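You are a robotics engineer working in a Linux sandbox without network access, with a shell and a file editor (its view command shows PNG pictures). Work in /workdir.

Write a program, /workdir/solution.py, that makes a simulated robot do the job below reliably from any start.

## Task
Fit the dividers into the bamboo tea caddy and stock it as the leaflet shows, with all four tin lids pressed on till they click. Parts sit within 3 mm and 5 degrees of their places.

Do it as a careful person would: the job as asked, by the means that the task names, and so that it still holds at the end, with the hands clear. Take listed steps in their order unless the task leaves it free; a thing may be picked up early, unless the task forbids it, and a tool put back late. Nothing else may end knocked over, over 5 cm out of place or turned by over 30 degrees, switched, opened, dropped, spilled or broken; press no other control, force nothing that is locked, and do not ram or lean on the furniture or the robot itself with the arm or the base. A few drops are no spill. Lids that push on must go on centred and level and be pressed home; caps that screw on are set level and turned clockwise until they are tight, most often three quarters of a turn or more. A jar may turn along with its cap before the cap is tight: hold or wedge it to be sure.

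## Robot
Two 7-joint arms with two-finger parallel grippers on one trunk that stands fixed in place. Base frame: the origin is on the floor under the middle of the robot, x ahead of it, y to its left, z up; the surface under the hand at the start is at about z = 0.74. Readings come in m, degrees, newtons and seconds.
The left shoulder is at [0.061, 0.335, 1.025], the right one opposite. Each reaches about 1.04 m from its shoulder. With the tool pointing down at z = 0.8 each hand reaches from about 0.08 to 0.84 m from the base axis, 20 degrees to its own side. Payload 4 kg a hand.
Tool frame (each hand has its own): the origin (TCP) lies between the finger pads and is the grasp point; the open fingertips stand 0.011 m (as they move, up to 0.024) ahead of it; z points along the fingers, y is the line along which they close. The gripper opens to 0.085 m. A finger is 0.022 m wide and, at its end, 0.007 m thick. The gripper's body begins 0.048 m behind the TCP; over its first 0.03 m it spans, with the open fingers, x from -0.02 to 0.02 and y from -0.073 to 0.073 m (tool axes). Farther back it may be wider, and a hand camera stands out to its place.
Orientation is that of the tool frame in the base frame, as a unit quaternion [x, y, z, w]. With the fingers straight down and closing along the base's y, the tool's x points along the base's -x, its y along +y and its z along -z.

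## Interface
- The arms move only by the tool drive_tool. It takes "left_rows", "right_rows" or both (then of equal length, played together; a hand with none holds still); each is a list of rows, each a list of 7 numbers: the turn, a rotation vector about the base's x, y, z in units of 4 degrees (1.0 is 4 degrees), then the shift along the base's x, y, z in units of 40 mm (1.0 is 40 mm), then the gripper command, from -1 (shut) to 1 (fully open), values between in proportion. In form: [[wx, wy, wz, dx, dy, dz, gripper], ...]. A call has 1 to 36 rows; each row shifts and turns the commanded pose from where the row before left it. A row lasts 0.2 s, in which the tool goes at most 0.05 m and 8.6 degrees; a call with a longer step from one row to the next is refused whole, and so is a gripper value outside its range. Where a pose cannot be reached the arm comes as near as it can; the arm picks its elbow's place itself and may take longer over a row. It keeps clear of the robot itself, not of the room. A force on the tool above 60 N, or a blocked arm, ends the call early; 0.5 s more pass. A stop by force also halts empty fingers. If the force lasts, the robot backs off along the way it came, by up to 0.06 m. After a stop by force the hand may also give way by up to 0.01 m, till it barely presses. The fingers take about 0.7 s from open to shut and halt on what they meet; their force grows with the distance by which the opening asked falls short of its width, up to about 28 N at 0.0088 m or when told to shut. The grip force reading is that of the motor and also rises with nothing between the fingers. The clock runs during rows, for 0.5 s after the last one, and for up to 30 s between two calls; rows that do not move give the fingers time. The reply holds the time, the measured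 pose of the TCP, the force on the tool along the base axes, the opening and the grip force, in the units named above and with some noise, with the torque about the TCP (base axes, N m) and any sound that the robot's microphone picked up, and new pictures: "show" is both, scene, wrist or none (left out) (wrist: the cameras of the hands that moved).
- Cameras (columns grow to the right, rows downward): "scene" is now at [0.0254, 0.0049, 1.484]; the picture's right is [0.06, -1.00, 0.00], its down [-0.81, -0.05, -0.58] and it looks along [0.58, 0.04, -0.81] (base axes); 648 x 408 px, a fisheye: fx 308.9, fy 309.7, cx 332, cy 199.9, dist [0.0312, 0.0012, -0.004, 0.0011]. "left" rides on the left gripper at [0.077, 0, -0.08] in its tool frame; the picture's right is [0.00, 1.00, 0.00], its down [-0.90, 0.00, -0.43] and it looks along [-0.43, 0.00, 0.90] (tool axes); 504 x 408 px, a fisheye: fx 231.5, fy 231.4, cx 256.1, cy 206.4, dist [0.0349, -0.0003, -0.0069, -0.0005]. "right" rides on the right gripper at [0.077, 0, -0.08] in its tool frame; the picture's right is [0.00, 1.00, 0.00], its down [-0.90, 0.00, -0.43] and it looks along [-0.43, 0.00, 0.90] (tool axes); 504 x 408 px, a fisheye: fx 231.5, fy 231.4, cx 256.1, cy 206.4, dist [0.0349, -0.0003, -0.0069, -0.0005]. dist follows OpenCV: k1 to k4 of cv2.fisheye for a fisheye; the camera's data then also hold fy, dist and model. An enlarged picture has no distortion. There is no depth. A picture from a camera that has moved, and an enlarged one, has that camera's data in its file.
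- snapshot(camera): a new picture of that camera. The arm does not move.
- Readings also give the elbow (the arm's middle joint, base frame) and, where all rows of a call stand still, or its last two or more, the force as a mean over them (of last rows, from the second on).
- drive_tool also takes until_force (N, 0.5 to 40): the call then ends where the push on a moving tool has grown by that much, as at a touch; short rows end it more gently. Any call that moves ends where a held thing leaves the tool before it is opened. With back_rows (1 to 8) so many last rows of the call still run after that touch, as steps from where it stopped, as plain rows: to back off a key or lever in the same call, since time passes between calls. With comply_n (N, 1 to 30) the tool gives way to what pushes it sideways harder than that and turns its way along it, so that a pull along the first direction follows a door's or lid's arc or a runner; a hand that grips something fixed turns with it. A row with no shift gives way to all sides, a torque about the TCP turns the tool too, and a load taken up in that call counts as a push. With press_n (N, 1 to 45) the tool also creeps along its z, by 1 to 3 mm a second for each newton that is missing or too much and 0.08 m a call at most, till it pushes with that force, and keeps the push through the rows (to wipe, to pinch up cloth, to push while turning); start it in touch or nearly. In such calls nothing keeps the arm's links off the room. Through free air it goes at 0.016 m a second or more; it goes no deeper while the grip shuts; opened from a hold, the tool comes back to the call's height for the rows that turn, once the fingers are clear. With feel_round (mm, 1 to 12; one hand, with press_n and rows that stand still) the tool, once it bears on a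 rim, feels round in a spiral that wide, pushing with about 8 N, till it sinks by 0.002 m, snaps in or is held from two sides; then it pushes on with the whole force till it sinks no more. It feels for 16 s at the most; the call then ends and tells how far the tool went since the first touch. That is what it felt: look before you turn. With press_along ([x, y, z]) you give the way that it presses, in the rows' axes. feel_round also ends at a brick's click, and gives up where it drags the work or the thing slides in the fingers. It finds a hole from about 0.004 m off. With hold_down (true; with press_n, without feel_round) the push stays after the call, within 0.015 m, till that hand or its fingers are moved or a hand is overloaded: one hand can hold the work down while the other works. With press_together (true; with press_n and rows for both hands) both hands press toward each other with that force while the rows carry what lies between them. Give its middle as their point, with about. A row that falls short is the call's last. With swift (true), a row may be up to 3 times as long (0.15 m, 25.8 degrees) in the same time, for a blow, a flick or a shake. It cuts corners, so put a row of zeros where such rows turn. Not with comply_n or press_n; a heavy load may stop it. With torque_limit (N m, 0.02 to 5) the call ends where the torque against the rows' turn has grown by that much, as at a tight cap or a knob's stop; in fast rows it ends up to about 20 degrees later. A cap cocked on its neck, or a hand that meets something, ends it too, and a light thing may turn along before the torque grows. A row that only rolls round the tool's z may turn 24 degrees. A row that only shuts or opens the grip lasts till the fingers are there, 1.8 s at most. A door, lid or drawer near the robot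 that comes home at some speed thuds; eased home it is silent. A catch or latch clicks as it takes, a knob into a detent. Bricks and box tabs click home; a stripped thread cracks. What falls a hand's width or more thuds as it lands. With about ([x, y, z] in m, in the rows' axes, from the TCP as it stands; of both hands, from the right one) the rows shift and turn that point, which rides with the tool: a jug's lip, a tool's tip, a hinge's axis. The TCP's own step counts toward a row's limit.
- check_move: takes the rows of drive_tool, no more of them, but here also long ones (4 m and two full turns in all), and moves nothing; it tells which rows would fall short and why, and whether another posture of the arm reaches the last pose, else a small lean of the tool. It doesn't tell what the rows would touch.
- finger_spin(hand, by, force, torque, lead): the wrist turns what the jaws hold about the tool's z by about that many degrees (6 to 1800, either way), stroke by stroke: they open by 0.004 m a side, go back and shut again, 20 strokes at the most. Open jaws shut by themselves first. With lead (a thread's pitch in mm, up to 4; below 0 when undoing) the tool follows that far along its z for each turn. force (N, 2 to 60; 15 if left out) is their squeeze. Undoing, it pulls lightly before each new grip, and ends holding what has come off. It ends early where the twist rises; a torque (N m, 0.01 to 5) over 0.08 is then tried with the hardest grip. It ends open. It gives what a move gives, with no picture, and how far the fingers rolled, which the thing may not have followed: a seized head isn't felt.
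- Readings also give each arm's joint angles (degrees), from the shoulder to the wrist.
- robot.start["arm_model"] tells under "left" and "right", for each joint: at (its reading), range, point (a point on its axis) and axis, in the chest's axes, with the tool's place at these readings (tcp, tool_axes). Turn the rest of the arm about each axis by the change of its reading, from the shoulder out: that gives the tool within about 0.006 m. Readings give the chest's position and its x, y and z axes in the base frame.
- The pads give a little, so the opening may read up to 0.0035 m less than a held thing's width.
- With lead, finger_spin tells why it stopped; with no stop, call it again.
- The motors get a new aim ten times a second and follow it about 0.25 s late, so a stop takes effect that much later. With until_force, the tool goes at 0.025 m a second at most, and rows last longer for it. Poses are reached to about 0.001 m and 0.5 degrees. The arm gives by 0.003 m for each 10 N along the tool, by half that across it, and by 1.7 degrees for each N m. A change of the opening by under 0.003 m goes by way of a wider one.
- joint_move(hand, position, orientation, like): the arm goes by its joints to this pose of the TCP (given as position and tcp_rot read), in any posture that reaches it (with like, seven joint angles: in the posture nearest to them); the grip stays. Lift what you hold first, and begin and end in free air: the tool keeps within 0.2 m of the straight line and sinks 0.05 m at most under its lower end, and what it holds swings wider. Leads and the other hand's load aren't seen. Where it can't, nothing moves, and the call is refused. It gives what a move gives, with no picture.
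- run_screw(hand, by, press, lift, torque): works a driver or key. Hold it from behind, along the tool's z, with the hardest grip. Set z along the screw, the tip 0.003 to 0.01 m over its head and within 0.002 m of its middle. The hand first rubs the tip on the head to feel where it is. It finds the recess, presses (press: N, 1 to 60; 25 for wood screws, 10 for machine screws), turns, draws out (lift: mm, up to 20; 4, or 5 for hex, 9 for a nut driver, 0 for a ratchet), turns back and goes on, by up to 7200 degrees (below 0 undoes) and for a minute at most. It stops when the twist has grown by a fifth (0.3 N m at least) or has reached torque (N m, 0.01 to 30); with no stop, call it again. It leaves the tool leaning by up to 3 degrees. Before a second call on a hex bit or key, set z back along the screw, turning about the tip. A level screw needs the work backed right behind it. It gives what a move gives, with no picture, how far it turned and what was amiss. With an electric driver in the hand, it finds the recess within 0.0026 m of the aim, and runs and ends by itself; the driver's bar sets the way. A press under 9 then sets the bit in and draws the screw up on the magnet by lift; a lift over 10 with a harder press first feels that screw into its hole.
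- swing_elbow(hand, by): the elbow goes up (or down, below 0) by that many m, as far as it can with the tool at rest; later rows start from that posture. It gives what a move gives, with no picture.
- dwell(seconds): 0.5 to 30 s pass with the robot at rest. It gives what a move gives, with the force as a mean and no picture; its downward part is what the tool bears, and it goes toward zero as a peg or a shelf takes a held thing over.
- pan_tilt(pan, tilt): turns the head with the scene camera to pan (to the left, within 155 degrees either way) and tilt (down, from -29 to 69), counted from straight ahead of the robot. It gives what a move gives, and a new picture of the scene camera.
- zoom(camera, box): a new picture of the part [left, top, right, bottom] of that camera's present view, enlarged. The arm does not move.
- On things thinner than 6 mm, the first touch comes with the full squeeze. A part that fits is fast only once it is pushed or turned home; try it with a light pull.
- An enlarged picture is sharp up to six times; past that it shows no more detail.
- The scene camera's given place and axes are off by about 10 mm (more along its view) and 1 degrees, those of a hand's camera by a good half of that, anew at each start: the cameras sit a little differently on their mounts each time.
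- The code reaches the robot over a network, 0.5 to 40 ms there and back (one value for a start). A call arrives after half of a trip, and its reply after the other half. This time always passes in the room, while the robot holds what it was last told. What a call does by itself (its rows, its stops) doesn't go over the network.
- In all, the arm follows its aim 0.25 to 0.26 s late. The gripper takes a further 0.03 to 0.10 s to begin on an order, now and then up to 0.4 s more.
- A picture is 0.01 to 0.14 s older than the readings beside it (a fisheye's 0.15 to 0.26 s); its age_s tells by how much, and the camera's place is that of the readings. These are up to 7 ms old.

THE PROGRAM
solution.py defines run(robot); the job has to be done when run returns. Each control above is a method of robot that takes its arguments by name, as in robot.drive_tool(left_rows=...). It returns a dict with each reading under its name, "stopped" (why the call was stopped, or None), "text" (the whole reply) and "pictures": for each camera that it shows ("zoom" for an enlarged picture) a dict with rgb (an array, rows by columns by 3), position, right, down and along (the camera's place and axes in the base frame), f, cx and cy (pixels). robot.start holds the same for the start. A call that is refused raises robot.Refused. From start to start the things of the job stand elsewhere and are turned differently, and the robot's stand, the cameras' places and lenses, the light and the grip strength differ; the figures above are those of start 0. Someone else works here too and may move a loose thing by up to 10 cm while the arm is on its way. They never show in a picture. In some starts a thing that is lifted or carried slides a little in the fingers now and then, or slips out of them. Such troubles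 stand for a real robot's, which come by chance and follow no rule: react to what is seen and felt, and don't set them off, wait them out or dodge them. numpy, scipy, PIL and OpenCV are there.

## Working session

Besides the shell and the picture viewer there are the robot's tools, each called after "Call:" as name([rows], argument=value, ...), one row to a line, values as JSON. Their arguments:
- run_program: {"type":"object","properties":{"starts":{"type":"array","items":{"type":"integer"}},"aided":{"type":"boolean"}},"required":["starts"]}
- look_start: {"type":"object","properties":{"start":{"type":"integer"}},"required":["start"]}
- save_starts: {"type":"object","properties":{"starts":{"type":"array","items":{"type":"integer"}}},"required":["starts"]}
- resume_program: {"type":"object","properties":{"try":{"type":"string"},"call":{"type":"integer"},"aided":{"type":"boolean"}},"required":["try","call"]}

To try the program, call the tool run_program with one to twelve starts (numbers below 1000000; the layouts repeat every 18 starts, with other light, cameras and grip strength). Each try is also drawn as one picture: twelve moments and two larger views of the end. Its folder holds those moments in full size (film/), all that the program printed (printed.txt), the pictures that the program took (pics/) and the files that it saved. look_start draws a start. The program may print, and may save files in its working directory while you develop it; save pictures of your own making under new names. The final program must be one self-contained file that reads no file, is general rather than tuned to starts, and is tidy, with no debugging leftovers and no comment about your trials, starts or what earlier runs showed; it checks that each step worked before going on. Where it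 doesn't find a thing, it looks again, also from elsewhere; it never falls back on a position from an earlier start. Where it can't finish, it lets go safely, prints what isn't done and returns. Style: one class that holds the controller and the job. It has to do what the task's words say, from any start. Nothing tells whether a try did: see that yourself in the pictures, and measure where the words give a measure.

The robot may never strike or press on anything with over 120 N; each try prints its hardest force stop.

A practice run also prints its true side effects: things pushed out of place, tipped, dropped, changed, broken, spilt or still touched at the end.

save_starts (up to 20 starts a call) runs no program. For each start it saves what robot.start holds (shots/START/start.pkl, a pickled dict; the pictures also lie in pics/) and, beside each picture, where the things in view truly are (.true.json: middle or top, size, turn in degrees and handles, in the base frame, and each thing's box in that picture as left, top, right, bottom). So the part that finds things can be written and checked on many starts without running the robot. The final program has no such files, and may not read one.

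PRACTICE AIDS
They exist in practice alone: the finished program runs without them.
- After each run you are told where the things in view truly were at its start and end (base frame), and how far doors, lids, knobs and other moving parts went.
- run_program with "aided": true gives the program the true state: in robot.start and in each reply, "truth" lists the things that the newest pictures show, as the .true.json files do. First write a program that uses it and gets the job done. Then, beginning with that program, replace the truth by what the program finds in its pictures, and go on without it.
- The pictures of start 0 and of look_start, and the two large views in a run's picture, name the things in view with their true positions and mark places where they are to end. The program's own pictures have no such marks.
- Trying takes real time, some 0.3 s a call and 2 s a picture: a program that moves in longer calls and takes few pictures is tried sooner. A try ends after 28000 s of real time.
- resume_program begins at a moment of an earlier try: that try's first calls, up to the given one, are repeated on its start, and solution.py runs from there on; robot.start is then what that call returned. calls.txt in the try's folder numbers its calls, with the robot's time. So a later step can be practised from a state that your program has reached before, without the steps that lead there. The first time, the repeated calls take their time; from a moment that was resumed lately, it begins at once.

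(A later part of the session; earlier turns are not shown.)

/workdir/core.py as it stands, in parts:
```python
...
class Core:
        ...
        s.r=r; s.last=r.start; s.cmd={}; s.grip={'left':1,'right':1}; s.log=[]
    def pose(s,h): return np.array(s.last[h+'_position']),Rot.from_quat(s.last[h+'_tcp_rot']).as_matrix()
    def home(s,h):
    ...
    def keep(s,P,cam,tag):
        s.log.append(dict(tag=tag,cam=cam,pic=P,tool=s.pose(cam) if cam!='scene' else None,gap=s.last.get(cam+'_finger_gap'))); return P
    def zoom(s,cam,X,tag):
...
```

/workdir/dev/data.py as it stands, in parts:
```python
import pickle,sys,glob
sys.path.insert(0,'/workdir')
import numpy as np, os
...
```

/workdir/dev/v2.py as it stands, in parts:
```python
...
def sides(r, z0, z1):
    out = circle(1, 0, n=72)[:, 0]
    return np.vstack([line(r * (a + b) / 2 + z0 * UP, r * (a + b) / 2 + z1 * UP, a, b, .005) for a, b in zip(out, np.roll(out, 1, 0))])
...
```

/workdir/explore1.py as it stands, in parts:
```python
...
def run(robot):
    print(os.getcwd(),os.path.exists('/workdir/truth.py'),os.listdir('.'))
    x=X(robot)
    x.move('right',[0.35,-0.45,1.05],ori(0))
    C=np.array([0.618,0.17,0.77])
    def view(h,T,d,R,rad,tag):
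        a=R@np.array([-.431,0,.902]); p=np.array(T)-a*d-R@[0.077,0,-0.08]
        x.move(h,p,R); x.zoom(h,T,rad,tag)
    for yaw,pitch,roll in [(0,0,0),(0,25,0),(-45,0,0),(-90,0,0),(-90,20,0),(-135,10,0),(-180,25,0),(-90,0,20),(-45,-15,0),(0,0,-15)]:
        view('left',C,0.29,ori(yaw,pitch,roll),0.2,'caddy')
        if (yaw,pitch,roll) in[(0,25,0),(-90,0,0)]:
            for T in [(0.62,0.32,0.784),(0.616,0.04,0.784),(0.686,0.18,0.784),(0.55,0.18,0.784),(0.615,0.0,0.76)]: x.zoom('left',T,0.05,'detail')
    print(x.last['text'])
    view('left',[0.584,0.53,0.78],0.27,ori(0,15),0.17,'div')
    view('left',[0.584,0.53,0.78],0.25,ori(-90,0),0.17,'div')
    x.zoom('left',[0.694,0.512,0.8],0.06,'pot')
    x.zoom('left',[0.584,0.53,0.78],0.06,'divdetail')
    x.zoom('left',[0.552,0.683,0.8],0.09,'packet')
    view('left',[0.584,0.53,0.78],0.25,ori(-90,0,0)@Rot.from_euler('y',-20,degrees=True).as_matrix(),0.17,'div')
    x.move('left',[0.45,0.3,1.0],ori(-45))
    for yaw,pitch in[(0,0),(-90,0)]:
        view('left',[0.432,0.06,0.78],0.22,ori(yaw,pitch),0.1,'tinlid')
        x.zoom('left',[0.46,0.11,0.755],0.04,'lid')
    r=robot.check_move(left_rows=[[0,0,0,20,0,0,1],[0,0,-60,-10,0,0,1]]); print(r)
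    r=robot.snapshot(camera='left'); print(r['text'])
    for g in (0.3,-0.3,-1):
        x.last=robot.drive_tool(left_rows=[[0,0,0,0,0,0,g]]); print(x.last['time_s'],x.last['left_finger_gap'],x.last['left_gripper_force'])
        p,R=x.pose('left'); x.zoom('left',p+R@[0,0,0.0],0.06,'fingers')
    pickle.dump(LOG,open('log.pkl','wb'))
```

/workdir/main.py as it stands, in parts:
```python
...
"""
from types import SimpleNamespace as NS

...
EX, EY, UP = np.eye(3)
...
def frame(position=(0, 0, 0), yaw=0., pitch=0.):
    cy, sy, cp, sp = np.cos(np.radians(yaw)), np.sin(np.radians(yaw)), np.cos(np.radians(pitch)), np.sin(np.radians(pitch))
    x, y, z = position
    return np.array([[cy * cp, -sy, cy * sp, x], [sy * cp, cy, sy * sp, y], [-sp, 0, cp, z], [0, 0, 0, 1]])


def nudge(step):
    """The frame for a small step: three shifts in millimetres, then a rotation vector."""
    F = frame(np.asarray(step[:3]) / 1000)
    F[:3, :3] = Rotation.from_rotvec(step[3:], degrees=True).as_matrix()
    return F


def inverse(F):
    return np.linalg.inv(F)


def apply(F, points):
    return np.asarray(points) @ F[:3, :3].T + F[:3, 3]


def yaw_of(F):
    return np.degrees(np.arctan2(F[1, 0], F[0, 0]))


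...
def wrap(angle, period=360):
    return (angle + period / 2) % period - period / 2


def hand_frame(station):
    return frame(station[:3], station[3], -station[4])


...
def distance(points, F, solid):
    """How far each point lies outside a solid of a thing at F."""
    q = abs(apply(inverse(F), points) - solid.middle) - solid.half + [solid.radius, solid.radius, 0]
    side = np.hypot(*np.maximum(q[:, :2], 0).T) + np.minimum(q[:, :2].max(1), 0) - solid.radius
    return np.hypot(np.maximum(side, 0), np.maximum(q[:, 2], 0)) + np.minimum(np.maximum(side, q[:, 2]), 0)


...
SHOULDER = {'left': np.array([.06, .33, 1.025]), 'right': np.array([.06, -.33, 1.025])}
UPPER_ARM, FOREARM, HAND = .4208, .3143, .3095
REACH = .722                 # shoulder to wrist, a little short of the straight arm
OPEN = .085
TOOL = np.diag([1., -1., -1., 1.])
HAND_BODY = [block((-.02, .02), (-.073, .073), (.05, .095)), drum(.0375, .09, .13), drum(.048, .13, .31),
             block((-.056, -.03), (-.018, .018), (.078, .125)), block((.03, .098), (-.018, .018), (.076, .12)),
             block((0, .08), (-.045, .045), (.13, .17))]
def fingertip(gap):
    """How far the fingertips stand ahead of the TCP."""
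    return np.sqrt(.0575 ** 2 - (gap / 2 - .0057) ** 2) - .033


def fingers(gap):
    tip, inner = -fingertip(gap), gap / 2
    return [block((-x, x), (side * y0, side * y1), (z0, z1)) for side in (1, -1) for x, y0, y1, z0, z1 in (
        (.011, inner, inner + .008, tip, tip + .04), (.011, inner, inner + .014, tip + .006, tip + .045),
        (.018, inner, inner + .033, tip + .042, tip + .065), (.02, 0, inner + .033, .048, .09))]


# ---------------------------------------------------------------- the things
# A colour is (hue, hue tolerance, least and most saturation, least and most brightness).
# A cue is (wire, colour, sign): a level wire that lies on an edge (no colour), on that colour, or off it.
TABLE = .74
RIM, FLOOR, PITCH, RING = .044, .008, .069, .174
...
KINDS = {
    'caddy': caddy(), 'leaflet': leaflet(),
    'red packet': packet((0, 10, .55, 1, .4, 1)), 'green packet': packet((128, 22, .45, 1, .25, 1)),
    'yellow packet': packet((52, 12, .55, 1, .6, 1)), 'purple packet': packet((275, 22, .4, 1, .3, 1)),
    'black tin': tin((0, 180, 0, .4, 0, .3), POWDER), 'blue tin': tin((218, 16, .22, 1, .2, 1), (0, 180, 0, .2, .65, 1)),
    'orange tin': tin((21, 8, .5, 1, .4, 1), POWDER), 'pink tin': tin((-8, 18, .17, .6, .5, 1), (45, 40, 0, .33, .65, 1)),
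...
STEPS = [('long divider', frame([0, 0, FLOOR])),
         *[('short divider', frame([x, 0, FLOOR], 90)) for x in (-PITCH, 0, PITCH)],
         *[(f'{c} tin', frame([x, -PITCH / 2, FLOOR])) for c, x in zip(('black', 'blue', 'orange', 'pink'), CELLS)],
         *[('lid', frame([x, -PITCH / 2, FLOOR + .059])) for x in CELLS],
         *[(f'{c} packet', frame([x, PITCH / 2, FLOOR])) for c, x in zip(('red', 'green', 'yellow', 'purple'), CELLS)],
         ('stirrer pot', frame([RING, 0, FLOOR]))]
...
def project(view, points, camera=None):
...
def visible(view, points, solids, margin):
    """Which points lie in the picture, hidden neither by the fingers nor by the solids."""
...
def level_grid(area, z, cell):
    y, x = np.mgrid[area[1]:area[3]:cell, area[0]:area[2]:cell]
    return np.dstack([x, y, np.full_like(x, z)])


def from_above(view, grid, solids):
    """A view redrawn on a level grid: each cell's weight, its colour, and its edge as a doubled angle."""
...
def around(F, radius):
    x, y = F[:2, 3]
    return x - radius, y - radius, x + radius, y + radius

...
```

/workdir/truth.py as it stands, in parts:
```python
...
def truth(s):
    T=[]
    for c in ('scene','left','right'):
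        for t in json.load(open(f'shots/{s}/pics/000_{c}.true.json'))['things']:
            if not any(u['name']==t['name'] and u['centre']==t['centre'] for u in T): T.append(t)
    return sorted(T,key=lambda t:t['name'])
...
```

```bash
cd /workdir && python3 - <<'EOF'
s=open('main.py').read()
s=s.replace('''# ---------------------------------------------------------------- the things
''','''@lru_cache
def hand_skin(*gaps):
    return np.vstack([skin(s, .008) for gap in gaps for s in fingers(gap)] + [skin(s, .016) for s in HAND_BODY])


def wrist_of(station):
    return apply(hand_frame(station), HAND * UP)


def bearing(hand, point):
    x, y, _ = point - SHOULDER[hand]
    return np.degrees(np.arctan2(y, x))


def station_of(hand, F):
    ahead = bearing(hand, apply(F, HAND * UP))
    heading = np.degrees(np.arctan2(-F[0, 1], F[1, 1]))
    return np.array([*F[:3, 3], ahead + wrap(heading - ahead), np.degrees(np.arcsin(F[2, 0]))])


def within_reach(hand, station):
    """The station, drawn in level toward the shoulder as far as the arm needs."""
    arm = wrist_of(station) - SHOULDER[hand]
    excess = 1 - np.sqrt(REACH ** 2 - arm[2] ** 2) / np.hypot(*arm[:2])
    return station - np.r_[arm[:2] * max(excess, 0), 0, 0, 0]


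def strain(hand, station):
    """How near a station is to the limits of the arm; infinite beyond them."""
    wrist = wrist_of(station)
    arm = wrist - SHOULDER[hand]
    length, twist = np.linalg.norm(arm), abs(station[3] - bearing(hand, wrist))
    if not .28 < length < REACH + 1e-6 or twist > 150 or wrist[0] < .22:
        return np.inf
    slope = np.arcsin(arm[2] / length) - np.arccos((FOREARM ** 2 + length ** 2 - UPPER_ARM ** 2) / (2 * FOREARM * length))
    forearm = np.r_[np.cos(slope) * arm[:2] / np.hypot(*arm[:2]), np.sin(slope)]
    bend = np.degrees(np.arccos(-forearm @ hand_frame(station)[:3, 2]))
    return np.inf if bend > 110 else (twist / 150) ** 4 + max(length - .69, 0) / .04 + max(20 - bend, 0) / 10


def column(hand, station, top):
    """The way up from a station to a height: straight while the arm reaches, then drawn in."""
    heights = np.linspace(station[2], max(top, station[2]), int(max(top - station[2], 0) / .012) + 2)
    return [within_reach(hand, np.r_[station[:2], z, station[3:]]) for z in heights]


def blend(a, b, t, pull=0.):
    """A station between two others. The wrist goes straight, or in a bow pulled toward the robot."""
    station = a + t * (b - a)
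    station[:2] += (wrist_of(a) + t * (wrist_of(b) - wrist_of(a)) - wrist_of(station))[:2]
    station[0] -= pull * np.sin(np.pi * t)
    return station


def paced(way, step, eased=False):
    """Stations along a way, one for each row, at most a step apart."""
    way = np.array(way)
    moves = np.diff(way, axis=0)
    rows = np.maximum(np.linalg.norm(moves[:, :3], axis=1) / step, np.linalg.norm(moves[:, 3:], axis=1) / 8)
    done = np.r_[0, np.cumsum(rows + 1e-9)]
    count = int(done[-1] * 1.34) + 2 if eased else int(done[-1]) + 1
    t = np.arange(1, count + 1) / count
    if eased:
        t = np.where(t < .25, 8 / 3 * t ** 2, np.where(t > .75, 1 - 8 / 3 * (1 - t) ** 2, 4 / 3 * t - 1 / 6))
    return list(np.stack([np.interp(t * done[-1], done, values) for values in way.T], 1))


# ---------------------------------------------------------------- the things
''')
s=s.replace("from types import","from functools import lru_cache\nfrom types import")
s=s.replace("#CLASS\n",'''
def grasp_of(kind, lean, offset):
    """The hand's frame in the frame of a thing that it grips from above."""
    slope = np.sin(np.radians(lean))
    tip = [offset + .008 * slope, 0, kind.height - kind.depth + .011 * abs(slope)]
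    return frame(tip, pitch=-lean) @ frame(fingertip(kind.width) * UP)


# ---------------------------------------------------------------- the job

class TeaCaddyJob:
    """A step that fails raises RuntimeError and is tried again; a thing that is nowhere raises LookupError."""

    LEANS = (0, 10, 20, 30, 40)
    CLEAR = .145              # over the table: what moves above this passes over everything but the leaflet
    RISE = .052               # straight travel that frees a part from the caddy, or the fingers from a part
    TABLE_AREA = (.2, -.74, 1.1, .84)

    def __init__(self, robot):
        self.robot = robot
        self.now = robot.start
        self.mount = {camera: np.eye(4) for camera in ('left', 'right', 'scene')}
        self.gap = {hand: OPEN for hand in SHOULDER}
        self.aim, self.parked = {}, set()
        self.table = TABLE
        self.things = []
        self.caddy = self.held = None

    # ------------------------------------------------------------ moving

    def pose(self, hand):
        F = frame(self.now[hand + '_position'])
        F[:3, :3] = Rotation.from_quat(self.now[hand + '_tcp_rot']).as_matrix()
        return F @ TOOL

    def station(self, hand):
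        return station_of(hand, self.aim[hand])

    def drive(self, hand, stations, rest=0, **options):
        """Sends one row for each station, and rows of rest after them. False if the move was cut short."""
        grip, rows = 2 * self.gap[hand] / OPEN - 1, []
        for station in stations:
            aim, goal = self.aim[hand], hand_frame(station)
            shift = np.round(goal[:3, 3] - aim[:3, 3], 4)
            turn = np.round(Rotation.from_matrix(goal[:3, :3] @ aim[:3, :3].T).as_rotvec(degrees=True), 1)
            aim[:3, 3] += shift
            aim[:3, :3] = Rotation.from_rotvec(turn, degrees=True).as_matrix() @ aim[:3, :3]
            rows.append([*turn / 4, *shift / .04, grip])
        rows += [[0, 0, 0, 0, 0, 0, grip]] * rest
        self.parked.discard(hand)
        for first in range(0, len(rows), 36):
            self.now = self.robot.drive_tool(**{hand + '_rows': rows[first:first + 36]}, **options)
            if self.now['stopped'] or self.held and self.now[hand + '_finger_gap'] < self.held.least_gap:
                self.aim[hand] = self.pose(hand)
                return False
        return True

    def move(self, hand, way, step=.04, rest=0):
        """Moves through free air, by way of the stations."""
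        if not self.drive(hand, paced([self.station(hand), *way], step, eased=True), rest):
            raise RuntimeError(f"the {hand} hand was stopped on its way: {self.now['stopped']}")
        if np.linalg.norm((self.pose(hand) - self.aim[hand])[:3, 3]) > .015:
            self.aim[hand] = self.pose(hand)
            raise RuntimeError(f'the {hand} hand fell short')

    def feel(self, hand, way, force, step=.004):
        """Moves slowly and stops at a touch. True if nothing was touched."""
        return self.drive(hand, paced([self.station(hand), *way], step), until_force=force)

    def set_gap(self, hand, gap):
        self.gap[hand] = float(np.clip(gap, 0, OPEN))
        self.drive(hand, [], rest=4)

    def safe_height(self):
        return self.table + self.CLEAR + (max(-self.held.F[2, 3], .025) if self.held else .025)

    def rise(self, hand, rest=0):
        if self.station(hand)[2] < self.safe_height() - .005:
            self.move(hand, column(hand, self.station(hand), self.safe_height())[1:], .02, rest)

    def travel(self, hand, station, rest=3):
        """Goes to a station high over the table, round the leaflet, with the other arm out of the way."""
        for other in set(SHOULDER) - {hand}:
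            self.park(other)
        self.rise(hand)
        start, tall = self.station(hand), self.solids(only='leaflet')
        points = np.vstack([hand_skin(self.gap[hand]), self.held.skin]) if self.held else hand_skin(self.gap[hand])
        for pull in (0, .06, .12, .2, .3):
            way = [blend(start, station, t, pull) for t in np.linspace(0, 1, 25)[1:]]
            if all(self.crowding(apply(hand_frame(s), points), tall) < 2 for s in way[:-1]):
                return self.move(hand, way, rest=rest)
        raise RuntimeError('the leaflet is in the way')

    def park(self, hand):
        if hand in self.parked:
            return
        side = 1 if hand == 'left' else -1
        if hand in self.aim:
            self.rise(hand)
            self.parked.add('right' if hand == 'left' else 'left')
            self.travel(hand, np.array([.3, .62 * side, 1.08, 50 * side, 0]), rest=0)
        if hand not in self.aim or abs(self.now[hand + '_joint angles'][2]) > 30:
            turn = Rotation.from_matrix((frame(yaw=50 * side) @ TOOL)[:3, :3]).as_quat()
            self.now = self.robot.joint_move(hand=hand, position=[.3, .62 * side, 1.08], orientation=list(turn), like=[-50, 15, 0, 90, 0, 75, 0])
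            self.aim[hand] = self.pose(hand)
        self.parked.add(hand)

    # ------------------------------------------------------------ seeing

    def look(self, camera):
        picture = self.robot.snapshot(camera=camera)['pictures'][camera]
        given = frame(picture['position'])
        given[:3, :3] = Rotation.from_matrix(np.c_[picture['right'], picture['down'], picture['along']]).as_matrix()
        own = [] if camera == 'scene' else [(self.pose(camera), s) for s in fingers(max(self.now[camera + '_finger_gap'], 0))]
        return NS(camera=camera, rgb=np.asarray(picture['rgb'], np.float32), given=given, F=given @ self.mount[camera], fingers=own,
                  f=np.array([picture['f'], picture['fy']]), c=np.array([picture['cx'], picture['cy']]), dist=picture['dist'])

    def solids(self, *without, only=None):
        return [(t.F, s) for t in self.things if not any(t is w for w in without) and only in (None, t.name) for s in t.kind.solids]

    def overview(self, hand, heading=0):
        """Pictures straight down on this hand's half of the table."""
        side, views = 1 if hand == 'left' else -1, []
        for x, y in ((.36, .5), (.74, .48), (.74, .16), (.36, .16)):
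            self.travel(hand, within_reach(hand, np.array([x, y * side, 1.05, heading, 25])))
            views.append(self.look(hand))
        return views

    def caddy_views(self, hand):
        """Pictures of the caddy from five sides."""
        middle, views = apply(self.caddy.F, RIM * UP), []
        for turn, lean, span in ((-100, 5, .24), (-40, 20, .28), (0, 35, .23), (40, 0, .27), (100, 10, .23)):
            heading = bearing(hand, middle) + turn
            place = middle + apply(frame(yaw=heading, pitch=-lean), [span / 4 - .077, 0, span - .08])
            place[2] = max(place[2], self.table + self.CLEAR + .04)
            self.travel(hand, within_reach(hand, np.r_[place, heading, lean]))
            views.append(self.look(hand))
        return views

    def calibrate(self, camera, views, fixed=None):
        """Finds how a camera sits on its mount from its pictures of the caddy's rim. Returns the caddy's frame."""
        kind = self.caddy.kind
        found = [search(kind, [v], around(self.caddy.F, .3), self.table, cell=.004) for v in views]
        fits = [fit(kind.wire, f.F, [v], [4, 4, 8, .7, .7, 1.5]) for f, v in zip(found, views)]
        base = max(fits, key=lambda f: f.quality).F if fixed is None else fixed
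        base, x = frame([*base[:2, 3], self.table], yaw_of(base)), np.zeros(10)
        free = float(fixed is None)

        def caddy_at(x):
            return base @ nudge(free * np.r_[x[:3], 0, 0, x[3]])

        def errors(x):
            misses = []
            for f in fits:
                F = caddy_at(x) @ frame(yaw=180 * (f.F[:3, 0] @ base[:3, 0] < 0))
                for t in f.tracks:
                    miss = project(t.view, apply(F, t.local), t.view.given @ nudge(x[4:])) - t.found
                    misses.append((miss * t.normal).sum(1) * np.sqrt(t.weight))
            return np.concatenate([*misses, x / [100, 100, 30, 30, 30, 30, 30, 3, 3, 3]])

        for scale in (2, .3, .3):
            x = least_squares(errors, x, loss='cauchy', f_scale=scale).x
            residue = np.median(abs(errors(x)))
            self.mount[camera] = nudge(x[4:])
            for v in views:
                v.F = v.given @ self.mount[camera]
            fits = [fit(kind.wire, caddy_at(x), [v], [1.5, 1.5, 1.5, .2, .2, .3]) for v in views]
        if residue > .3 or min(f.quality for f in fits) < .3:
            raise RuntimeError(f'the {camera} camera does not see the caddy in one place')
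        return max((caddy_at(x) @ frame(yaw=turn) for turn in (0, 180)), key=lambda F: fit(kind.ring, F, views, [.5, .5, 1, 0, 0, 0]).quality)

    def find_caddy(self):
        for pan, tilt in ((0, 48), (25, 55), (-25, 55)):
            self.robot.pan_tilt(pan=pan, tilt=tilt)
            self.robot.dwell(seconds=.5)
            found = search(KINDS['caddy'], [self.look('scene')], self.TABLE_AREA, self.table, cell=.004)
            if found.score > .62:
                return found.F
        raise LookupError('the caddy is not to be seen')

    def survey(self):
        """Calibrates the cameras on the empty caddy, then finds the leaflet and every part."""
        for hand in SHOULDER:
            self.park(hand)
        self.caddy = NS(name='caddy', kind=KINDS['caddy'], F=self.find_caddy(), place=None)
        self.things, views = [self.caddy], []
        for hand in SHOULDER:
            wide, close = self.overview(hand), self.caddy_views(hand)
            self.caddy.F = self.calibrate(hand, close)
            self.table = self.caddy.F[2, 3]
            for v in wide:
                v.F = v.given @ self.mount[hand]
            views += wide + close
            self.park(hand)
        scene = self.look('scene')
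        self.calibrate('scene', [scene], fixed=self.caddy.F)
        found = search(KINDS['leaflet'], [scene], (.4, -.7, 1.3, .7), self.table, cell=.006, yaws=np.arange(-30, 31, 2))
        if found.score > .52:
            F = fit(KINDS['leaflet'].wire, found.F, views, [12, 12, 0, 0, 0, 2]).F
            self.things.append(NS(name='leaflet', kind=KINDS['leaflet'], F=F, place=None))
        needed = [name for name, _ in STEPS]
        for name in sorted(needed, key=list(KINDS).index):
            thing = NS(name=name, kind=KINDS[name], F=None, place=None)
            if not self.locate(thing, views, self.TABLE_AREA):
                views = self.seek(thing)
            self.things.append(thing)

    def locate(self, thing, views, area, z=None):
        """Looks for a thing standing in an area and, if it is there, takes its place from the views."""
        kind, others = thing.kind, self.solids(thing)
        coarse = kind.family in ('divider', 'caddy')
        found = search(kind, views, area, self.table + .002 if z is None else z, others, .003 if coarse else .002)
        if found.score < (.72 if kind.family == 'divider' else .58):
            return False
        thing.F = fit(kind.wire, found.F, views, [2, 2, 2, 0, 0, 2 * bool(kind.turn)], others).F
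        return True

    def seek(self, thing):
        """Looks over the whole table again, from other sides. Returns the pictures that show the thing."""
        for heading in (35, -35):
            views = self.overview('left', heading) + self.overview('right', -heading)
            if self.locate(thing, views, self.TABLE_AREA):
                return views
        raise LookupError(f'the {thing.name} is not to be seen standing anywhere')

    def in_its_place(self, thing, view):
        """Whether the view shows a thing where it is believed to be; None if that place is hidden."""
        kind, others = thing.kind, self.solids(thing)
        outline = apply(thing.F, kind.cues[0].wire[:, 0])
        eye = view.F[:3, 3] - outline.mean(0)
        if eye[2] < .6 * np.linalg.norm(eye) or visible(view, outline, others, .006).mean() < .6:
            return None
        size = np.linalg.norm(outline - outline.mean(0), axis=1).max()
        found = search(kind, [view], around(thing.F, size + .03), thing.F[2, 3], others, yaws=[yaw_of(thing.F)])
        return found.score > .55 and np.linalg.norm((found.F - thing.F)[:2, 3]) < .008

    def follow_moved(self, view):
        """Finds the loose parts again that the view no longer shows in their places. True if there were any."""
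        moved = False
        for thing in self.loose():
            if self.in_its_place(thing, view) is False:
                before = thing.F
                if self.locate(thing, [view], around(before, .15 + thing.kind.solids[0].half[0])):
                    moved |= np.linalg.norm((thing.F - before)[:2, 3]) > .005 or abs(wrap(yaw_of(thing.F) - yaw_of(before), thing.kind.turn or 1)) > 5
        return moved

    def loose(self):
        return [t for t in self.things[1:] if t.name != 'leaflet' and t.place is None and not (self.held and t is self.held.thing)]

    def follow_caddy(self, view, spread=2.5):
        """Takes the caddy's place from the view; what is in the caddy goes along."""
        caddy = self.caddy
        result = fit(caddy.kind.wire, caddy.F, [view], [spread, spread, .7, .1, .1, spread / 3], self.solids(caddy))
        if result.quality < .35:
            others = self.solids(caddy, *[t for t in self.things if t.place is not None])
            yaws = yaw_of(caddy.F) + np.arange(-60, 61, 1.5)
            found = search(caddy.kind, [view], around(caddy.F, .3), self.table, others, .003, yaws)
            result = fit(caddy.kind.wire, found.F, [view], [3, 3, .7, .1, .1, 1], others)
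            if found.score < .55 or result.quality < .3:
                raise RuntimeError('the caddy is not where it was')
        caddy.F = frame(result.F[:3, 3], yaw_of(result.F))
        for thing in self.things:
            if thing.place is not None:
                thing.F = caddy.F @ thing.place

    def inspect(self, hand, in_caddy):
        """Measures, in one picture, how the held part sits in the fingers and where the caddy is."""
        view, held = self.look(hand), self.held
        thing, pose = held.thing, self.pose(hand)
        result = fit(thing.kind.wire, pose @ held.F, [view], [3, .4, 3, .3, 3, .4 * bool(thing.kind.turn)])
        if result.quality < .2:
            result = fit(thing.kind.wire, pose @ held.F, [view], [8, .4, 8, .3, 10, .4 * bool(thing.kind.turn)])
        thing.F, held.F = result.F, inverse(pose) @ result.F
        if in_caddy:
            self.follow_caddy(view)
        return view

    # ------------------------------------------------------------ planning

    @staticmethod
    def crowding(points, solids):
        """A cost that grows as the points come near the solids; infinite where they would touch."""
        cost = 0.
        for F, solid in solids:
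            middle = apply(F, solid.middle)
            near = points[points[:, 2] < middle[2] + solid.half[2] + .015]
            near = near[np.hypot(*(near - middle)[:, :2].T) < np.hypot(*solid.half[:2]) + .015]
            gap = distance(near, F, solid).min() if len(near) else 1.
            if gap < .002:
                return np.inf
            cost += 3 * max(1 - gap / .012, 0) ** 2
        return cost

    def approach(self, thing, F, hand, grasp, room, solids):
        """The cheapest way for a hand to come down on a thing at F, or to set it down there."""
        kind, best = thing.kind, NS(cost=np.inf)
        own = hand_skin(kind.width, kind.width + room)
        laden = np.vstack([own, apply(inverse(grasp), np.vstack([skin(s, .008) for s in kind.solids]))])
        solids = [(G, s) for G, s in solids if np.linalg.norm((apply(G, s.middle) - F[:3, 3])[:2]) < .3 + np.hypot(*s.half[:2])]
        top = self.table + self.CLEAR + max(grasp[2, 3], .025)
        for turn in range(0, 360, kind.turn or 15):
            station = station_of(hand, F @ frame(yaw=turn) @ grasp)
            cost = strain(hand, station + [0, 0, self.RISE, 0, 0])
            if cost < best.cost:
                way = column(hand, station, top)
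                cost += strain(hand, way[-1]) / 4 + self.crowding(apply(hand_frame(station), own), solids)
            if cost < best.cost:
                drawn_in = [s for s in way if np.hypot(*(s - station)[:2]) > .002]
                cost += max([self.crowding(apply(hand_frame(s), laden), solids) for s in drawn_in], default=0)
            if cost < best.cost:
                best = NS(cost=cost, turn=turn, station=station)
        return best

    def plans(self, thing, solids):
        """Every grip in which a thing can be taken from where it stands."""
        for hand in SHOULDER:
            for lean in self.LEANS:
                for offset in thing.kind.offsets:
                    grasp = grasp_of(thing.kind, lean, offset)
                    for room, penalty in ((.02, 0), (.012, 1)):
                        pick = self.approach(thing, thing.F, hand, grasp, room, solids)
                        if pick.cost < np.inf:
                            yield NS(thing=thing, hand=hand, grasp=grasp, room=room, pick=pick, cost=pick.cost + penalty + (lean / 20) ** 2)
                            break

    def plan(self, thing, goal, *without):
        """The cheapest single move of a thing to a goal."""
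        solids, best = self.solids(thing, *without), NS(cost=np.inf)
        for plan in sorted(self.plans(thing, solids), key=lambda p: p.cost):
            if plan.cost < best.cost:
                plan.put = self.approach(thing, goal, plan.hand, plan.grasp, .012, solids)
                plan.cost += plan.put.cost
                best = min(best, plan, key=lambda p: p.cost)
        return best

    def bare_spots(self, thing):
        """Level, empty places on the table, those nearest to the middle of the robot's reach first."""
        for hand in SHOULDER:
            self.park(hand)
        grid = level_grid((.28, -.6, .86, .66), self.table, .004)
        seen = from_above(self.look('scene'), grid, self.solids())
        bare = (seen.weight[..., 0] > 0) & (np.linalg.norm(seen.edge, axis=2) < .4) & (seen.hsv[..., 2] > .4)
        room = cv2.distanceTransform(np.pad(bare, 1).astype(np.uint8), cv2.DIST_L2, 5)[1:-1, 1:-1] * .004
        spots = []
        for spot in sorted(grid[room > .75 * thing.kind.width + .006], key=lambda p: np.hypot(p[0] - .5, p[1])):
            if all(np.linalg.norm(spot - other) > .04 for other in spots):
                spots.append(spot)
        return spots

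    def plan_aside(self, thing, worth):
        """The cheapest move of a thing to a bare spot; worth tells the cost of what follows, with the thing there."""
        start, best, options = thing.F, NS(cost=np.inf), 0
        for spot in self.bare_spots(thing):
            goal = frame(spot, yaw_of(self.caddy.F) if thing.kind.turn else 0)
            plan = self.plan(thing, goal)
            if plan.cost < best.cost:
                thing.F = goal
                plan.cost, plan.goal = plan.cost + worth(), goal
                thing.F = start
                best = min(best, plan, key=lambda p: p.cost)
            options += best.cost < np.inf
            if options >= 6:
                break
        return best

    # ------------------------------------------------------------ handling

    def pick(self, plan):
        thing, hand, kind = plan.thing, plan.hand, plan.thing.kind
        self.gap[hand] = kind.width + plan.room
        self.travel(hand, column(hand, plan.pick.station, self.safe_height())[-1])
        view = self.look(hand)
        if self.follow_moved(view):
            raise RuntimeError('something has been moved')
        if self.in_its_place(thing, view) is False:
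            self.seek(thing)
            raise RuntimeError(f'the {thing.name} was not in its place')
        thing.F = fit(kind.wire, thing.F, [view], [2, 2, 1, 0, 0, 1.5 * bool(kind.turn)], self.solids(thing)).F
        F = thing.F @ frame(yaw=plan.pick.turn)
        station = min((station_of(hand, F @ frame(yaw=turn) @ plan.grasp) for turn in range(0, 360, kind.turn or 360)),
                      key=lambda s: abs(s[3] - plan.pick.station[3]))
        self.move(hand, column(hand, station + [0, 0, kind.depth + .008, 0, 0], self.safe_height())[::-1], .02)
        if not self.feel(hand, [station], 6) and self.pose(hand)[2, 3] > station[2] + .004:
            raise RuntimeError(f'the fingers met something beside the {thing.name}')
        self.set_gap(hand, kind.width - kind.squeeze)
        least = max(kind.width - .005, .001)
        if not least < self.now[hand + '_finger_gap'] < kind.width + .004:
            raise RuntimeError(f'the fingers missed the {thing.name}')
        thing.place = None
        self.held = NS(thing=thing, hand=hand, F=inverse(plan.grasp), least_gap=least, origin=thing.F,
                       skin=apply(inverse(plan.grasp), np.vstack([skin(s, .01) for s in kind.solids])))
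        self.move(hand, [station + [0, 0, .015, 0, 0]], .008)
        self.rise(hand)

    def station_for(self, F):
        """The station that brings the held part to F."""
        return station_of(self.held.hand, F @ inverse(self.held.F))

    def put(self, plan, goal, in_caddy):
        """Carries the held part to goal(), which may change as the caddy is measured, and lets go of it."""
        thing, hand, family = plan.thing, plan.hand, plan.thing.kind.family

        def target(height=0.):
            return goal() @ frame(height * UP, plan.put.turn)

        self.travel(hand, column(hand, self.station_for(target()), self.safe_height())[-1])
        self.inspect(hand, in_caddy)
        entry = self.RISE if in_caddy and family != 'lid' else .02
        self.move(hand, column(hand, self.station_for(target(entry)), self.safe_height())[::-1], .02, rest=3)
        for _ in range(4):
            self.inspect(hand, in_caddy)
            self.move(hand, [self.station_for(target(entry - .004))], .004)
            if family == 'divider':
                self.slot_in(hand, target())
            elif self.feel(hand, [self.station_for(target(.008))], 5):
                self.feel(hand, [self.station_for(target(-.006))], 4, .0015)
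            if (self.pose(hand) @ self.held.F)[2, 3] < target()[2, 3] + (.004 if in_caddy else .009):
                break
            self.move(hand, [self.station(hand) + [0, 0, .01, 0, 0], self.station_for(target(entry))], .01, rest=3)
        else:
            raise RuntimeError(f'the {thing.name} does not go in')
        if family == 'lid' and in_caddy:
            self.press(hand)
        self.release(hand, target())

    def slot_in(self, hand, target):
        """Dips one end of a divider into its groove, slides it home there, levels it and pushes it down."""
        half, rim = self.held.thing.kind.solids[0].half[0], RIM - FLOOR
        dip = np.degrees(.011 / 2 / half)

        def at(along, height, pitch):
            return self.station_for(target @ frame([half + along, 0, height], pitch=pitch) @ frame([-half, 0, 0]))

        self.move(hand, [at(-.002, rim + .01, dip)], .003)
        if not self.feel(hand, [at(-.002, rim - .006, dip)], 7, .003):
            return
        self.drive(hand, paced([self.station(hand), at(.001, rim - .006, dip)], .0015))
        if self.feel(hand, [at(.001, rim - .007, 0), at(.001, .005, 0)], 12, .003):
            self.feel(hand, [at(.0005, -.005, 0)], 8, .0015)

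    def press(self, hand):
        self.feel(hand, [self.station(hand) - [0, 0, .015, 0, 0]], 30, .0015)

    def release(self, hand, F):
        thing, self.held = self.held.thing, None
        thing.F = F
        self.set_gap(hand, thing.kind.width + .012)
        self.move(hand, [self.station(hand) + [0, 0, thing.kind.depth + .005, 0, 0]], .012)
        self.rise(hand, rest=3)

    def seated(self, thing, place, hand):
        """Measures how a part sits in the caddy. True if it is in its place."""
        view, kind = self.look(hand), thing.kind
        thing.place = inverse(self.caddy.F) @ thing.F
        self.follow_caddy(view)
        result = fit(kind.wire, thing.F, [view], [2, 2, 1.5, .5, .5, 2 * bool(kind.turn)], self.solids(thing))
        thing.F, thing.place = result.F, inverse(self.caddy.F) @ result.F
        error = inverse(place) @ thing.place
        return np.hypot(*error[:2, 3]) < .0026 and abs(error[2, 3]) < .003 and abs(wrap(yaw_of(error), kind.turn or 1)) < 4

    # ------------------------------------------------------------ the steps

    def make_way(self, parts, goal):
        """A move that sets a part down within reach of its goal, or that takes a neighbour out of the way."""
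        for thing in parts:
            if thing.kind.family != 'divider':
                plan = self.plan_aside(thing, lambda: self.plan(thing, goal).cost)
                if plan.cost < np.inf:
                    return plan
            for other in sorted(self.loose(), key=lambda t: np.linalg.norm((t.F - thing.F)[:2, 3]))[1:5]:
                if other.kind.family != 'divider' and any(self.plans(thing, self.solids(thing, other))):
                    plan = self.plan_aside(other, lambda: min((p.cost for p in self.plans(thing, self.solids(thing))), default=np.inf))
                    if plan.cost < np.inf:
                        return plan
        return NS(cost=np.inf)

    def stock(self, name, place):
        """Brings one part to its place in the caddy."""
        def goal():
            return self.caddy.F @ place

        parts = [t for t in self.loose() if t.name == name]
        for _ in range(8):
            try:
                plan = min((self.plan(thing, goal()) for thing in parts), key=lambda p: p.cost)
                if plan.cost == np.inf:
                    plan = self.make_way(parts, goal())
                    if plan.cost == np.inf:
                        raise LookupError(f'there is no way to bring the {name}')
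                    self.pick(plan)
                    self.put(plan, lambda: plan.goal, in_caddy=False)
                    continue
                self.pick(plan)
                self.put(plan, goal, in_caddy=True)
                parts = [plan.thing]
                if self.seated(plan.thing, place, plan.hand):
                    return
            except RuntimeError as trouble:
                print(f'{name}: {trouble}')
                self.recover()
        raise LookupError(f'the {name} could not be put in its place')

    def recover(self):
        if self.held:
            raise LookupError('lost')
        for hand in set(SHOULDER) - self.parked:
            self.set_gap(hand, self.now[hand + '_finger_gap'] + .012)
            self.rise(hand)

    def run(self):
        done = 0
        try:
            self.survey()
            for name, place in STEPS:
                self.stock(name, place)
                done += 1
        except (LookupError, RuntimeError, self.robot.Refused) as trouble:
            print(f'Stopped: {trouble}. Not done:', ', '.join(name for name, _ in STEPS[done:]))
        for hand in SHOULDER:
            self.park(hand)


def run(robot):
    TeaCaddyJob(robot).run()
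''')
open('main.py','w').write(s)
EOF
cat > dev/wrap.py <<'EOF'
"""development wrapper: logs what main.py does"""
import sys, time, pickle, traceback, functools, importlib, copy
sys.path.insert(0,'/workdir')
import numpy as np
import main as M
np.set_printoptions(suppress=True,linewidth=200)
LOG=open('dev.txt','w')
def log(*a): print(*a,file=LOG,flush=True)
def fs(F): 
    e=M.Rotation.from_matrix(F[:3,:3]).as_euler('ZYX',degrees=True); return f"[{F[0,3]*1e3:.1f} {F[1,3]*1e3:.1f} {F[2,3]*1e3:.1f} | {e[0]:.1f} {e[1]:.1f} {e[2]:.1f}]"
class Tap:
    def __init__(s,r): s.r=r; s.start=r.start; s.Refused=r.Refused; s.n=0; s.truth=[]; s.keys=set(r.start)
    def __getattr__(s,n):
        def f(**k):
            o=getattr(s.r,n)(**k); s.n+=1
            if o.get('truth'): s.truth=o['truth']
            extra={a:b for a,b in o.items() if a not in s.keys and a!='truth'}
            h=[a[:-5] for a in k if a.endswith('_rows')]
            if o.get('stopped') or extra or 'until_force' in k or 'press_n' in k:
                log(f"     #{s.n} t={o.get('time_s')} {n}",{a:b for a,b in k.items() if 'rows' not in a},*[(o[x+'_position'],o[x+'_force'],o[x+'_finger_gap']) for x in h],o.get('stopped') or '',extra or '')
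            return o
        return f
_fit=M.fit; _search=M.search; QUIET=[0]
def kname(w): return next((n for n,k in M.KINDS.items() if k.wire is w),'?')
def fit(wire,F,views,spread,solids=()):
    r=_fit(wire,F,views,spread,solids)
    if not QUIET[0]: log(f"      fit {kname(wire)} q={r.quality:.2f} n={r.count} d={fs(M.inverse(F)@r.F)}")
    return r
def search(kind,views,area,*a,**k):
    r=_search(kind,views,area,*a,**k)
    if not QUIET[0] and (area[2]-area[0]>.36 or r.score<.6): log(f"      search {kname(kind.wire)} {r.score:.2f} {fs(r.F)}")
    return r
M.fit=fit; M.search=search
class Job(M.TeaCaddyJob):
    def true(s,t):
        c=[u for u in s.robot.truth if t.name.split()[0] in u['name'] and t.name.split()[-1] in u['name']]
        if not c: return ''
        u=min(c,key=lambda u:np.linalg.norm(u['centre'][:2]-t.F[:2,3]))
        F=M.frame(u['centre'],u['yaw']); mid=M.apply(t.F,[.0285,0,.022] if t.name=='caddy' else [0,0,t.kind.height/2])
        return f"TRUE-err {((mid-u['centre'])*1e3).round(1)} yaw {M.wrap(M.yaw_of(t.F)-u['yaw'],90) if t.kind.turn else 0:.1f} tilt {u['tilt']}"
    def look(s,c):
        v=super().look(c); v.n=s.robot.n
        d={k:x for k,x in vars(v).items()}; d['rgb']=v.rgb.astype('u1')
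        pickle.dump(dict(view=d,things=[(t.name,t.F,t.place) for t in s.things],held=s.held and (s.held.thing.name,s.held.F),truth=s.robot.truth,table=s.table,pose=None if c=='scene' else s.pose(c)),open(f'view{v.n:04d}.pkl','wb'))
        if s.things[2:]: log(f"    look #{v.n} {c}",'' if c=='scene' else f"land {fs(M.inverse(s.aim[c])@s.pose(c))} j {s.now[c+'_joint angles']} gap {s.now[c+'_finger_gap']}")
        return v
    def calibrate(s,c,v,fixed=None):
        QUIET[0]=1
        try: F=super().calibrate(c,v,fixed)
        finally: QUIET[0]=0
        log('calib',c,fs(s.mount[c]),fs(F)); return F
    def survey(s):
        super().survey()
        for t in s.things: log('  ',t.name,fs(t.F),s.true(t))
        s.save()
    def save(s):
        pickle.dump(dict(things=[(t.name,t.F,t.place) for t in s.things],mount=s.mount,table=s.table,gap=s.gap,aim=s.aim,parked=s.parked),open(f'state{s.robot.n:04d}.pkl','wb'))
    def load(s,fn):
        D=pickle.load(open(fn,'rb')); s.things=[M.NS(name=n,kind=M.KINDS[n],F=F,place=p) for n,F,p in D.pop('things')]; s.caddy=s.things[0]; vars(s).update(D)
    def stock(s,name,place):
        log(f"== {name} #{s.robot.n} t={s.now['time_s']} real {time.time()-s.t0:.0f} cpu {time.process_time()-s.c0:.0f}"); s.save()
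        if s.limit is not None and sum(t.place is not None for t in s.things)>=s.limit: raise LookupError('dev limit')
        super().stock(name,place)
    def pick(s,p):
        log(f"  pick {p.thing.name} {p.hand} cost {p.cost:.1f} room {p.room} from {p.pick.station.round(3)} ({p.pick.cost:.1f}) to {p.put.station.round(3)} ({p.put.cost:.1f})")
        super().pick(p); log('  picked',s.now[p.hand+'_finger_gap'],s.now[p.hand+'_gripper_force'],s.now[p.hand+'_force'])
    def inspect(s,h,c):
        v=super().inspect(h,c); log('    held',fs(s.held.F),s.true(s.held.thing),'caddy',s.true(s.caddy)); return v
    def seated(s,t,place,h):
        r=super().seated(t,place,h); log('  seated',r,fs(M.inverse(place)@t.place),s.true(t)); return r
    def recover(s,*a):
        log('  RECOVER',repr(sys.exc_info()[1])); return super().recover(*a)
def go(robot,limit=None,state=None):
    j=Job(Tap(robot)); j.t0=time.time(); j.c0=time.process_time(); j.limit=limit
    try:
        if state:
            j.load(state); j.survey=lambda:None; k=sum(t.place is not None for t in j.things); M.STEPS[:]=M.STEPS[k:]
        j.run()
    except Exception: log(traceback.format_exc()); print(traceback.format_exc())
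    log(f"END t={j.now['time_s']} real {time.time()-j.t0:.0f} cpu {time.process_time()-j.c0:.0f}")
EOF
cat > solution.py <<'EOF'
import sys; sys.path.insert(0,'/workdir/dev')
def run(robot):
    import wrap
    wrap.go(robot)
EOF
cat > dev/tplan.py <<'EOF'
import sys,time,os; sys.path.insert(0,'/workdir'); os.chdir('/workdir')
from main import *; import truth
class R: start={}
for s in map(int,sys.argv[1:]):
    j=TeaCaddyJob(R); T=truth.truth(s)
    for t in T:
        n=t['name'].split(); name={'bamboo':'caddy','tin':'lid','stirrer':'stirrer pot'}.get(n[0],n[0]+' '+n[-1])
        F=frame([*t['centre'][:2],t['foot_top_z'][0]],t['yaw']+90*(n[0]=='short'))
        if name=='caddy': F=F@frame([-.0285,0,0])
        j.things.append(NS(name=name,kind=KINDS[name],F=F,place=None))
    j.caddy=j.things[0]; out=[]; t0=time.time()
    for name,place in STEPS:
        parts=[t for t in j.loose() if t.name==name]; goal=j.caddy.F@place
        if not parts: t=NS(name=name,kind=KINDS[name],F=goal,place=place); j.things.append(t); continue
        p=min((j.plan(t,goal) for t in parts),key=lambda p:p.cost)
        if p.cost<np.inf: t=p.thing; out.append(f"{name[:3]}:{p.hand[0]}{p.pick.station[4]:.0f}/{p.cost:.0f}")
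        else:
            t=parts[0]; a=any(j.plans(t,j.solids(t))); t.F=goal; b=any(j.plans(t,j.solids(t))); out.append(f"{name[:3]}:"+('STAGE' if a and b else 'NOPICK' if b else 'NOPUT'))
        t.F=goal; t.place=place
    print(s,' '.join(out),round(time.time()-t0))
EOF
python3 dev/tplan.py $(seq 0 8) & python3 dev/tplan.py $(seq 9 17); wait
```

```text
0 lon:NOPICK sho:l0/0 sho:l0/0 sho:l0/0 bla:l20/2 blu:r20/3 ora:l10/2 pin:l0/2 lid:r20/3 lid:r20/3 red:l40/5 gre:r30/4 yel:l0/0 pur:r10/1 sti:l0/0 1
1 lon:l0/0 sho:l0/0 sho:l0/0 sho:l10/0 bla:r20/3 blu:r10/2 ora:r10/2 pin:r20/2 lid:l10/1 lid:r10/1 red:l10/0 gre:r30/3 yel:l20/2 pur:r10/1 sti:l20/3 1
2 lon:l10/1 sho:l0/0 sho:l30/4 sho:NOPICK bla:r20/3 blu:r20/3 ora:r20/3 pin:r20/2 lid:l0/1 lid:l0/1 red:l10/0 gre:STAGE yel:l20/2 pur:r30/3 sti:r10/0 1
3 lon:l0/0 sho:l0/0 sho:l0/1 sho:l0/1 bla:r20/3 blu:l0/2 ora:r10/2 pin:r0/2 lid:l0/1 lid:r20/2 red:l40/5 gre:l0/0 yel:l0/0 pur:r40/4 sti:l0/0 1
4 lon:l0/0 sho:l0/0 sho:l0/0 sho:l10/0 bla:r20/3 blu:l10/2 ora:r10/2 pin:r0/2 lid:l10/1 lid:r10/1 red:r40/5 gre:r30/3 yel:l10/0 pur:r20/1 sti:l10/1 1
5 lon:l0/0 sho:l0/0 sho:l0/0 sho:l0/0 bla:r0/2 blu:r0/2 ora:r0/2 pin:r0/2 lid:r0/1 lid:r0/1 red:r0/0 gre:r10/0 yel:l0/0 pur:r0/0 sti:l10/1 1
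6 lon:l0/0 sho:l0/0 sho:l0/0 sho:l0/1 bla:r0/2 blu:r0/2 ora:r0/2 pin:r0/2 lid:r0/1 lid:l0/1 red:r0/0 gre:r0/0 yel:l0/0 pur:r20/1 sti:l0/0 1
7 lon:l0/0 sho:l0/0 sho:l0/0 sho:l0/0 bla:l20/2 blu:r0/2 ora:r0/2 pin:r0/2 lid:l0/1 lid:r0/1 red:r20/2 gre:r20/2 yel:l0/0 pur:r20/2 sti:r0/0 1
8 lon:l0/0 sho:l0/0 sho:l0/0 sho:l0/0 bla:l20/2 blu:r10/2 ora:l0/2 pin:r0/2 lid:l0/1 lid:l0/1 red:l0/0 gre:l30/3 yel:l0/0 pur:r10/1 sti:l10/0 1
9 lon:l0/0 sho:l0/0 sho:l0/0 sho:l0/0 bla:r0/2 blu:l0/2 ora:r0/2 pin:l0/2 lid:l0/1 lid:r0/1 red:r0/0 gre:r10/0 yel:l0/0 pur:r0/0 sti:l10/0 1
10 lon:l0/0 sho:l0/0 sho:l0/0 sho:l0/0 bla:l20/2 blu:l0/2 ora:r30/5 pin:r20/2 lid:l10/1 lid:r20/2 red:r40/8 gre:l20/1 yel:l30/3 pur:r30/3 sti:l10/0 1
11 lon:l0/0 sho:l0/0 sho:l0/0 sho:l0/0 bla:r20/2 blu:r0/2 ora:r0/2 pin:r0/2 lid:r0/1 lid:r0/1 red:r0/0 gre:r0/0 yel:l0/0 pur:r0/0 sti:l0/0 1
12 lon:l0/0 sho:l0/0 sho:l0/0 sho:l0/0 bla:r10/2 blu:r20/3 ora:r0/2 pin:r0/2 lid:l0/1 lid:r0/1 red:r20/2 gre:r20/2 yel:l10/1 pur:r20/2 sti:r0/0 1
13 lon:l0/0 sho:l0/0 sho:l0/0 sho:l0/0 bla:r0/2 blu:r0/2 ora:r0/2 pin:r20/2 lid:r0/1 lid:l10/1 red:r10/1 gre:r20/2 yel:l0/0 pur:r0/0 sti:r0/0 1
14 lon:l0/0 sho:l0/0 sho:l0/2 sho:l30/9 bla:r20/3 blu:r10/2 ora:l0/2 pin:r0/2 lid:l0/1 lid:r10/1 red:r10/1 gre:r10/0 yel:l0/0 pur:r10/0 sti:l0/0 1
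15 lon:l0/0 sho:l0/0 sho:l0/0 sho:l30/5 bla:r20/3 blu:r20/3 ora:r10/2 pin:r0/2 lid:l0/1 lid:l10/1 red:r30/3 gre:l30/3 yel:l10/1 pur:l20/2 sti:l10/1 1
16 lon:l0/0 sho:l0/0 sho:l0/0 sho:l0/0 bla:r0/2 blu:r0/2 ora:r0/2 pin:r20/2 lid:r0/1 lid:r0/1 red:r20/1 gre:r10/0 yel:l10/0 pur:r0/0 sti:l10/1 1
17 lon:l0/0 sho:l0/0 sho:l0/0 sho:l10/0 bla:r20/3 blu:r40/6 ora:l0/2 pin:r20/2 lid:l10/1 lid:r20/2 red:r40/5 gre:l40/6 yel:l20/2 pur:r30/3 sti:NOPICK 1
```

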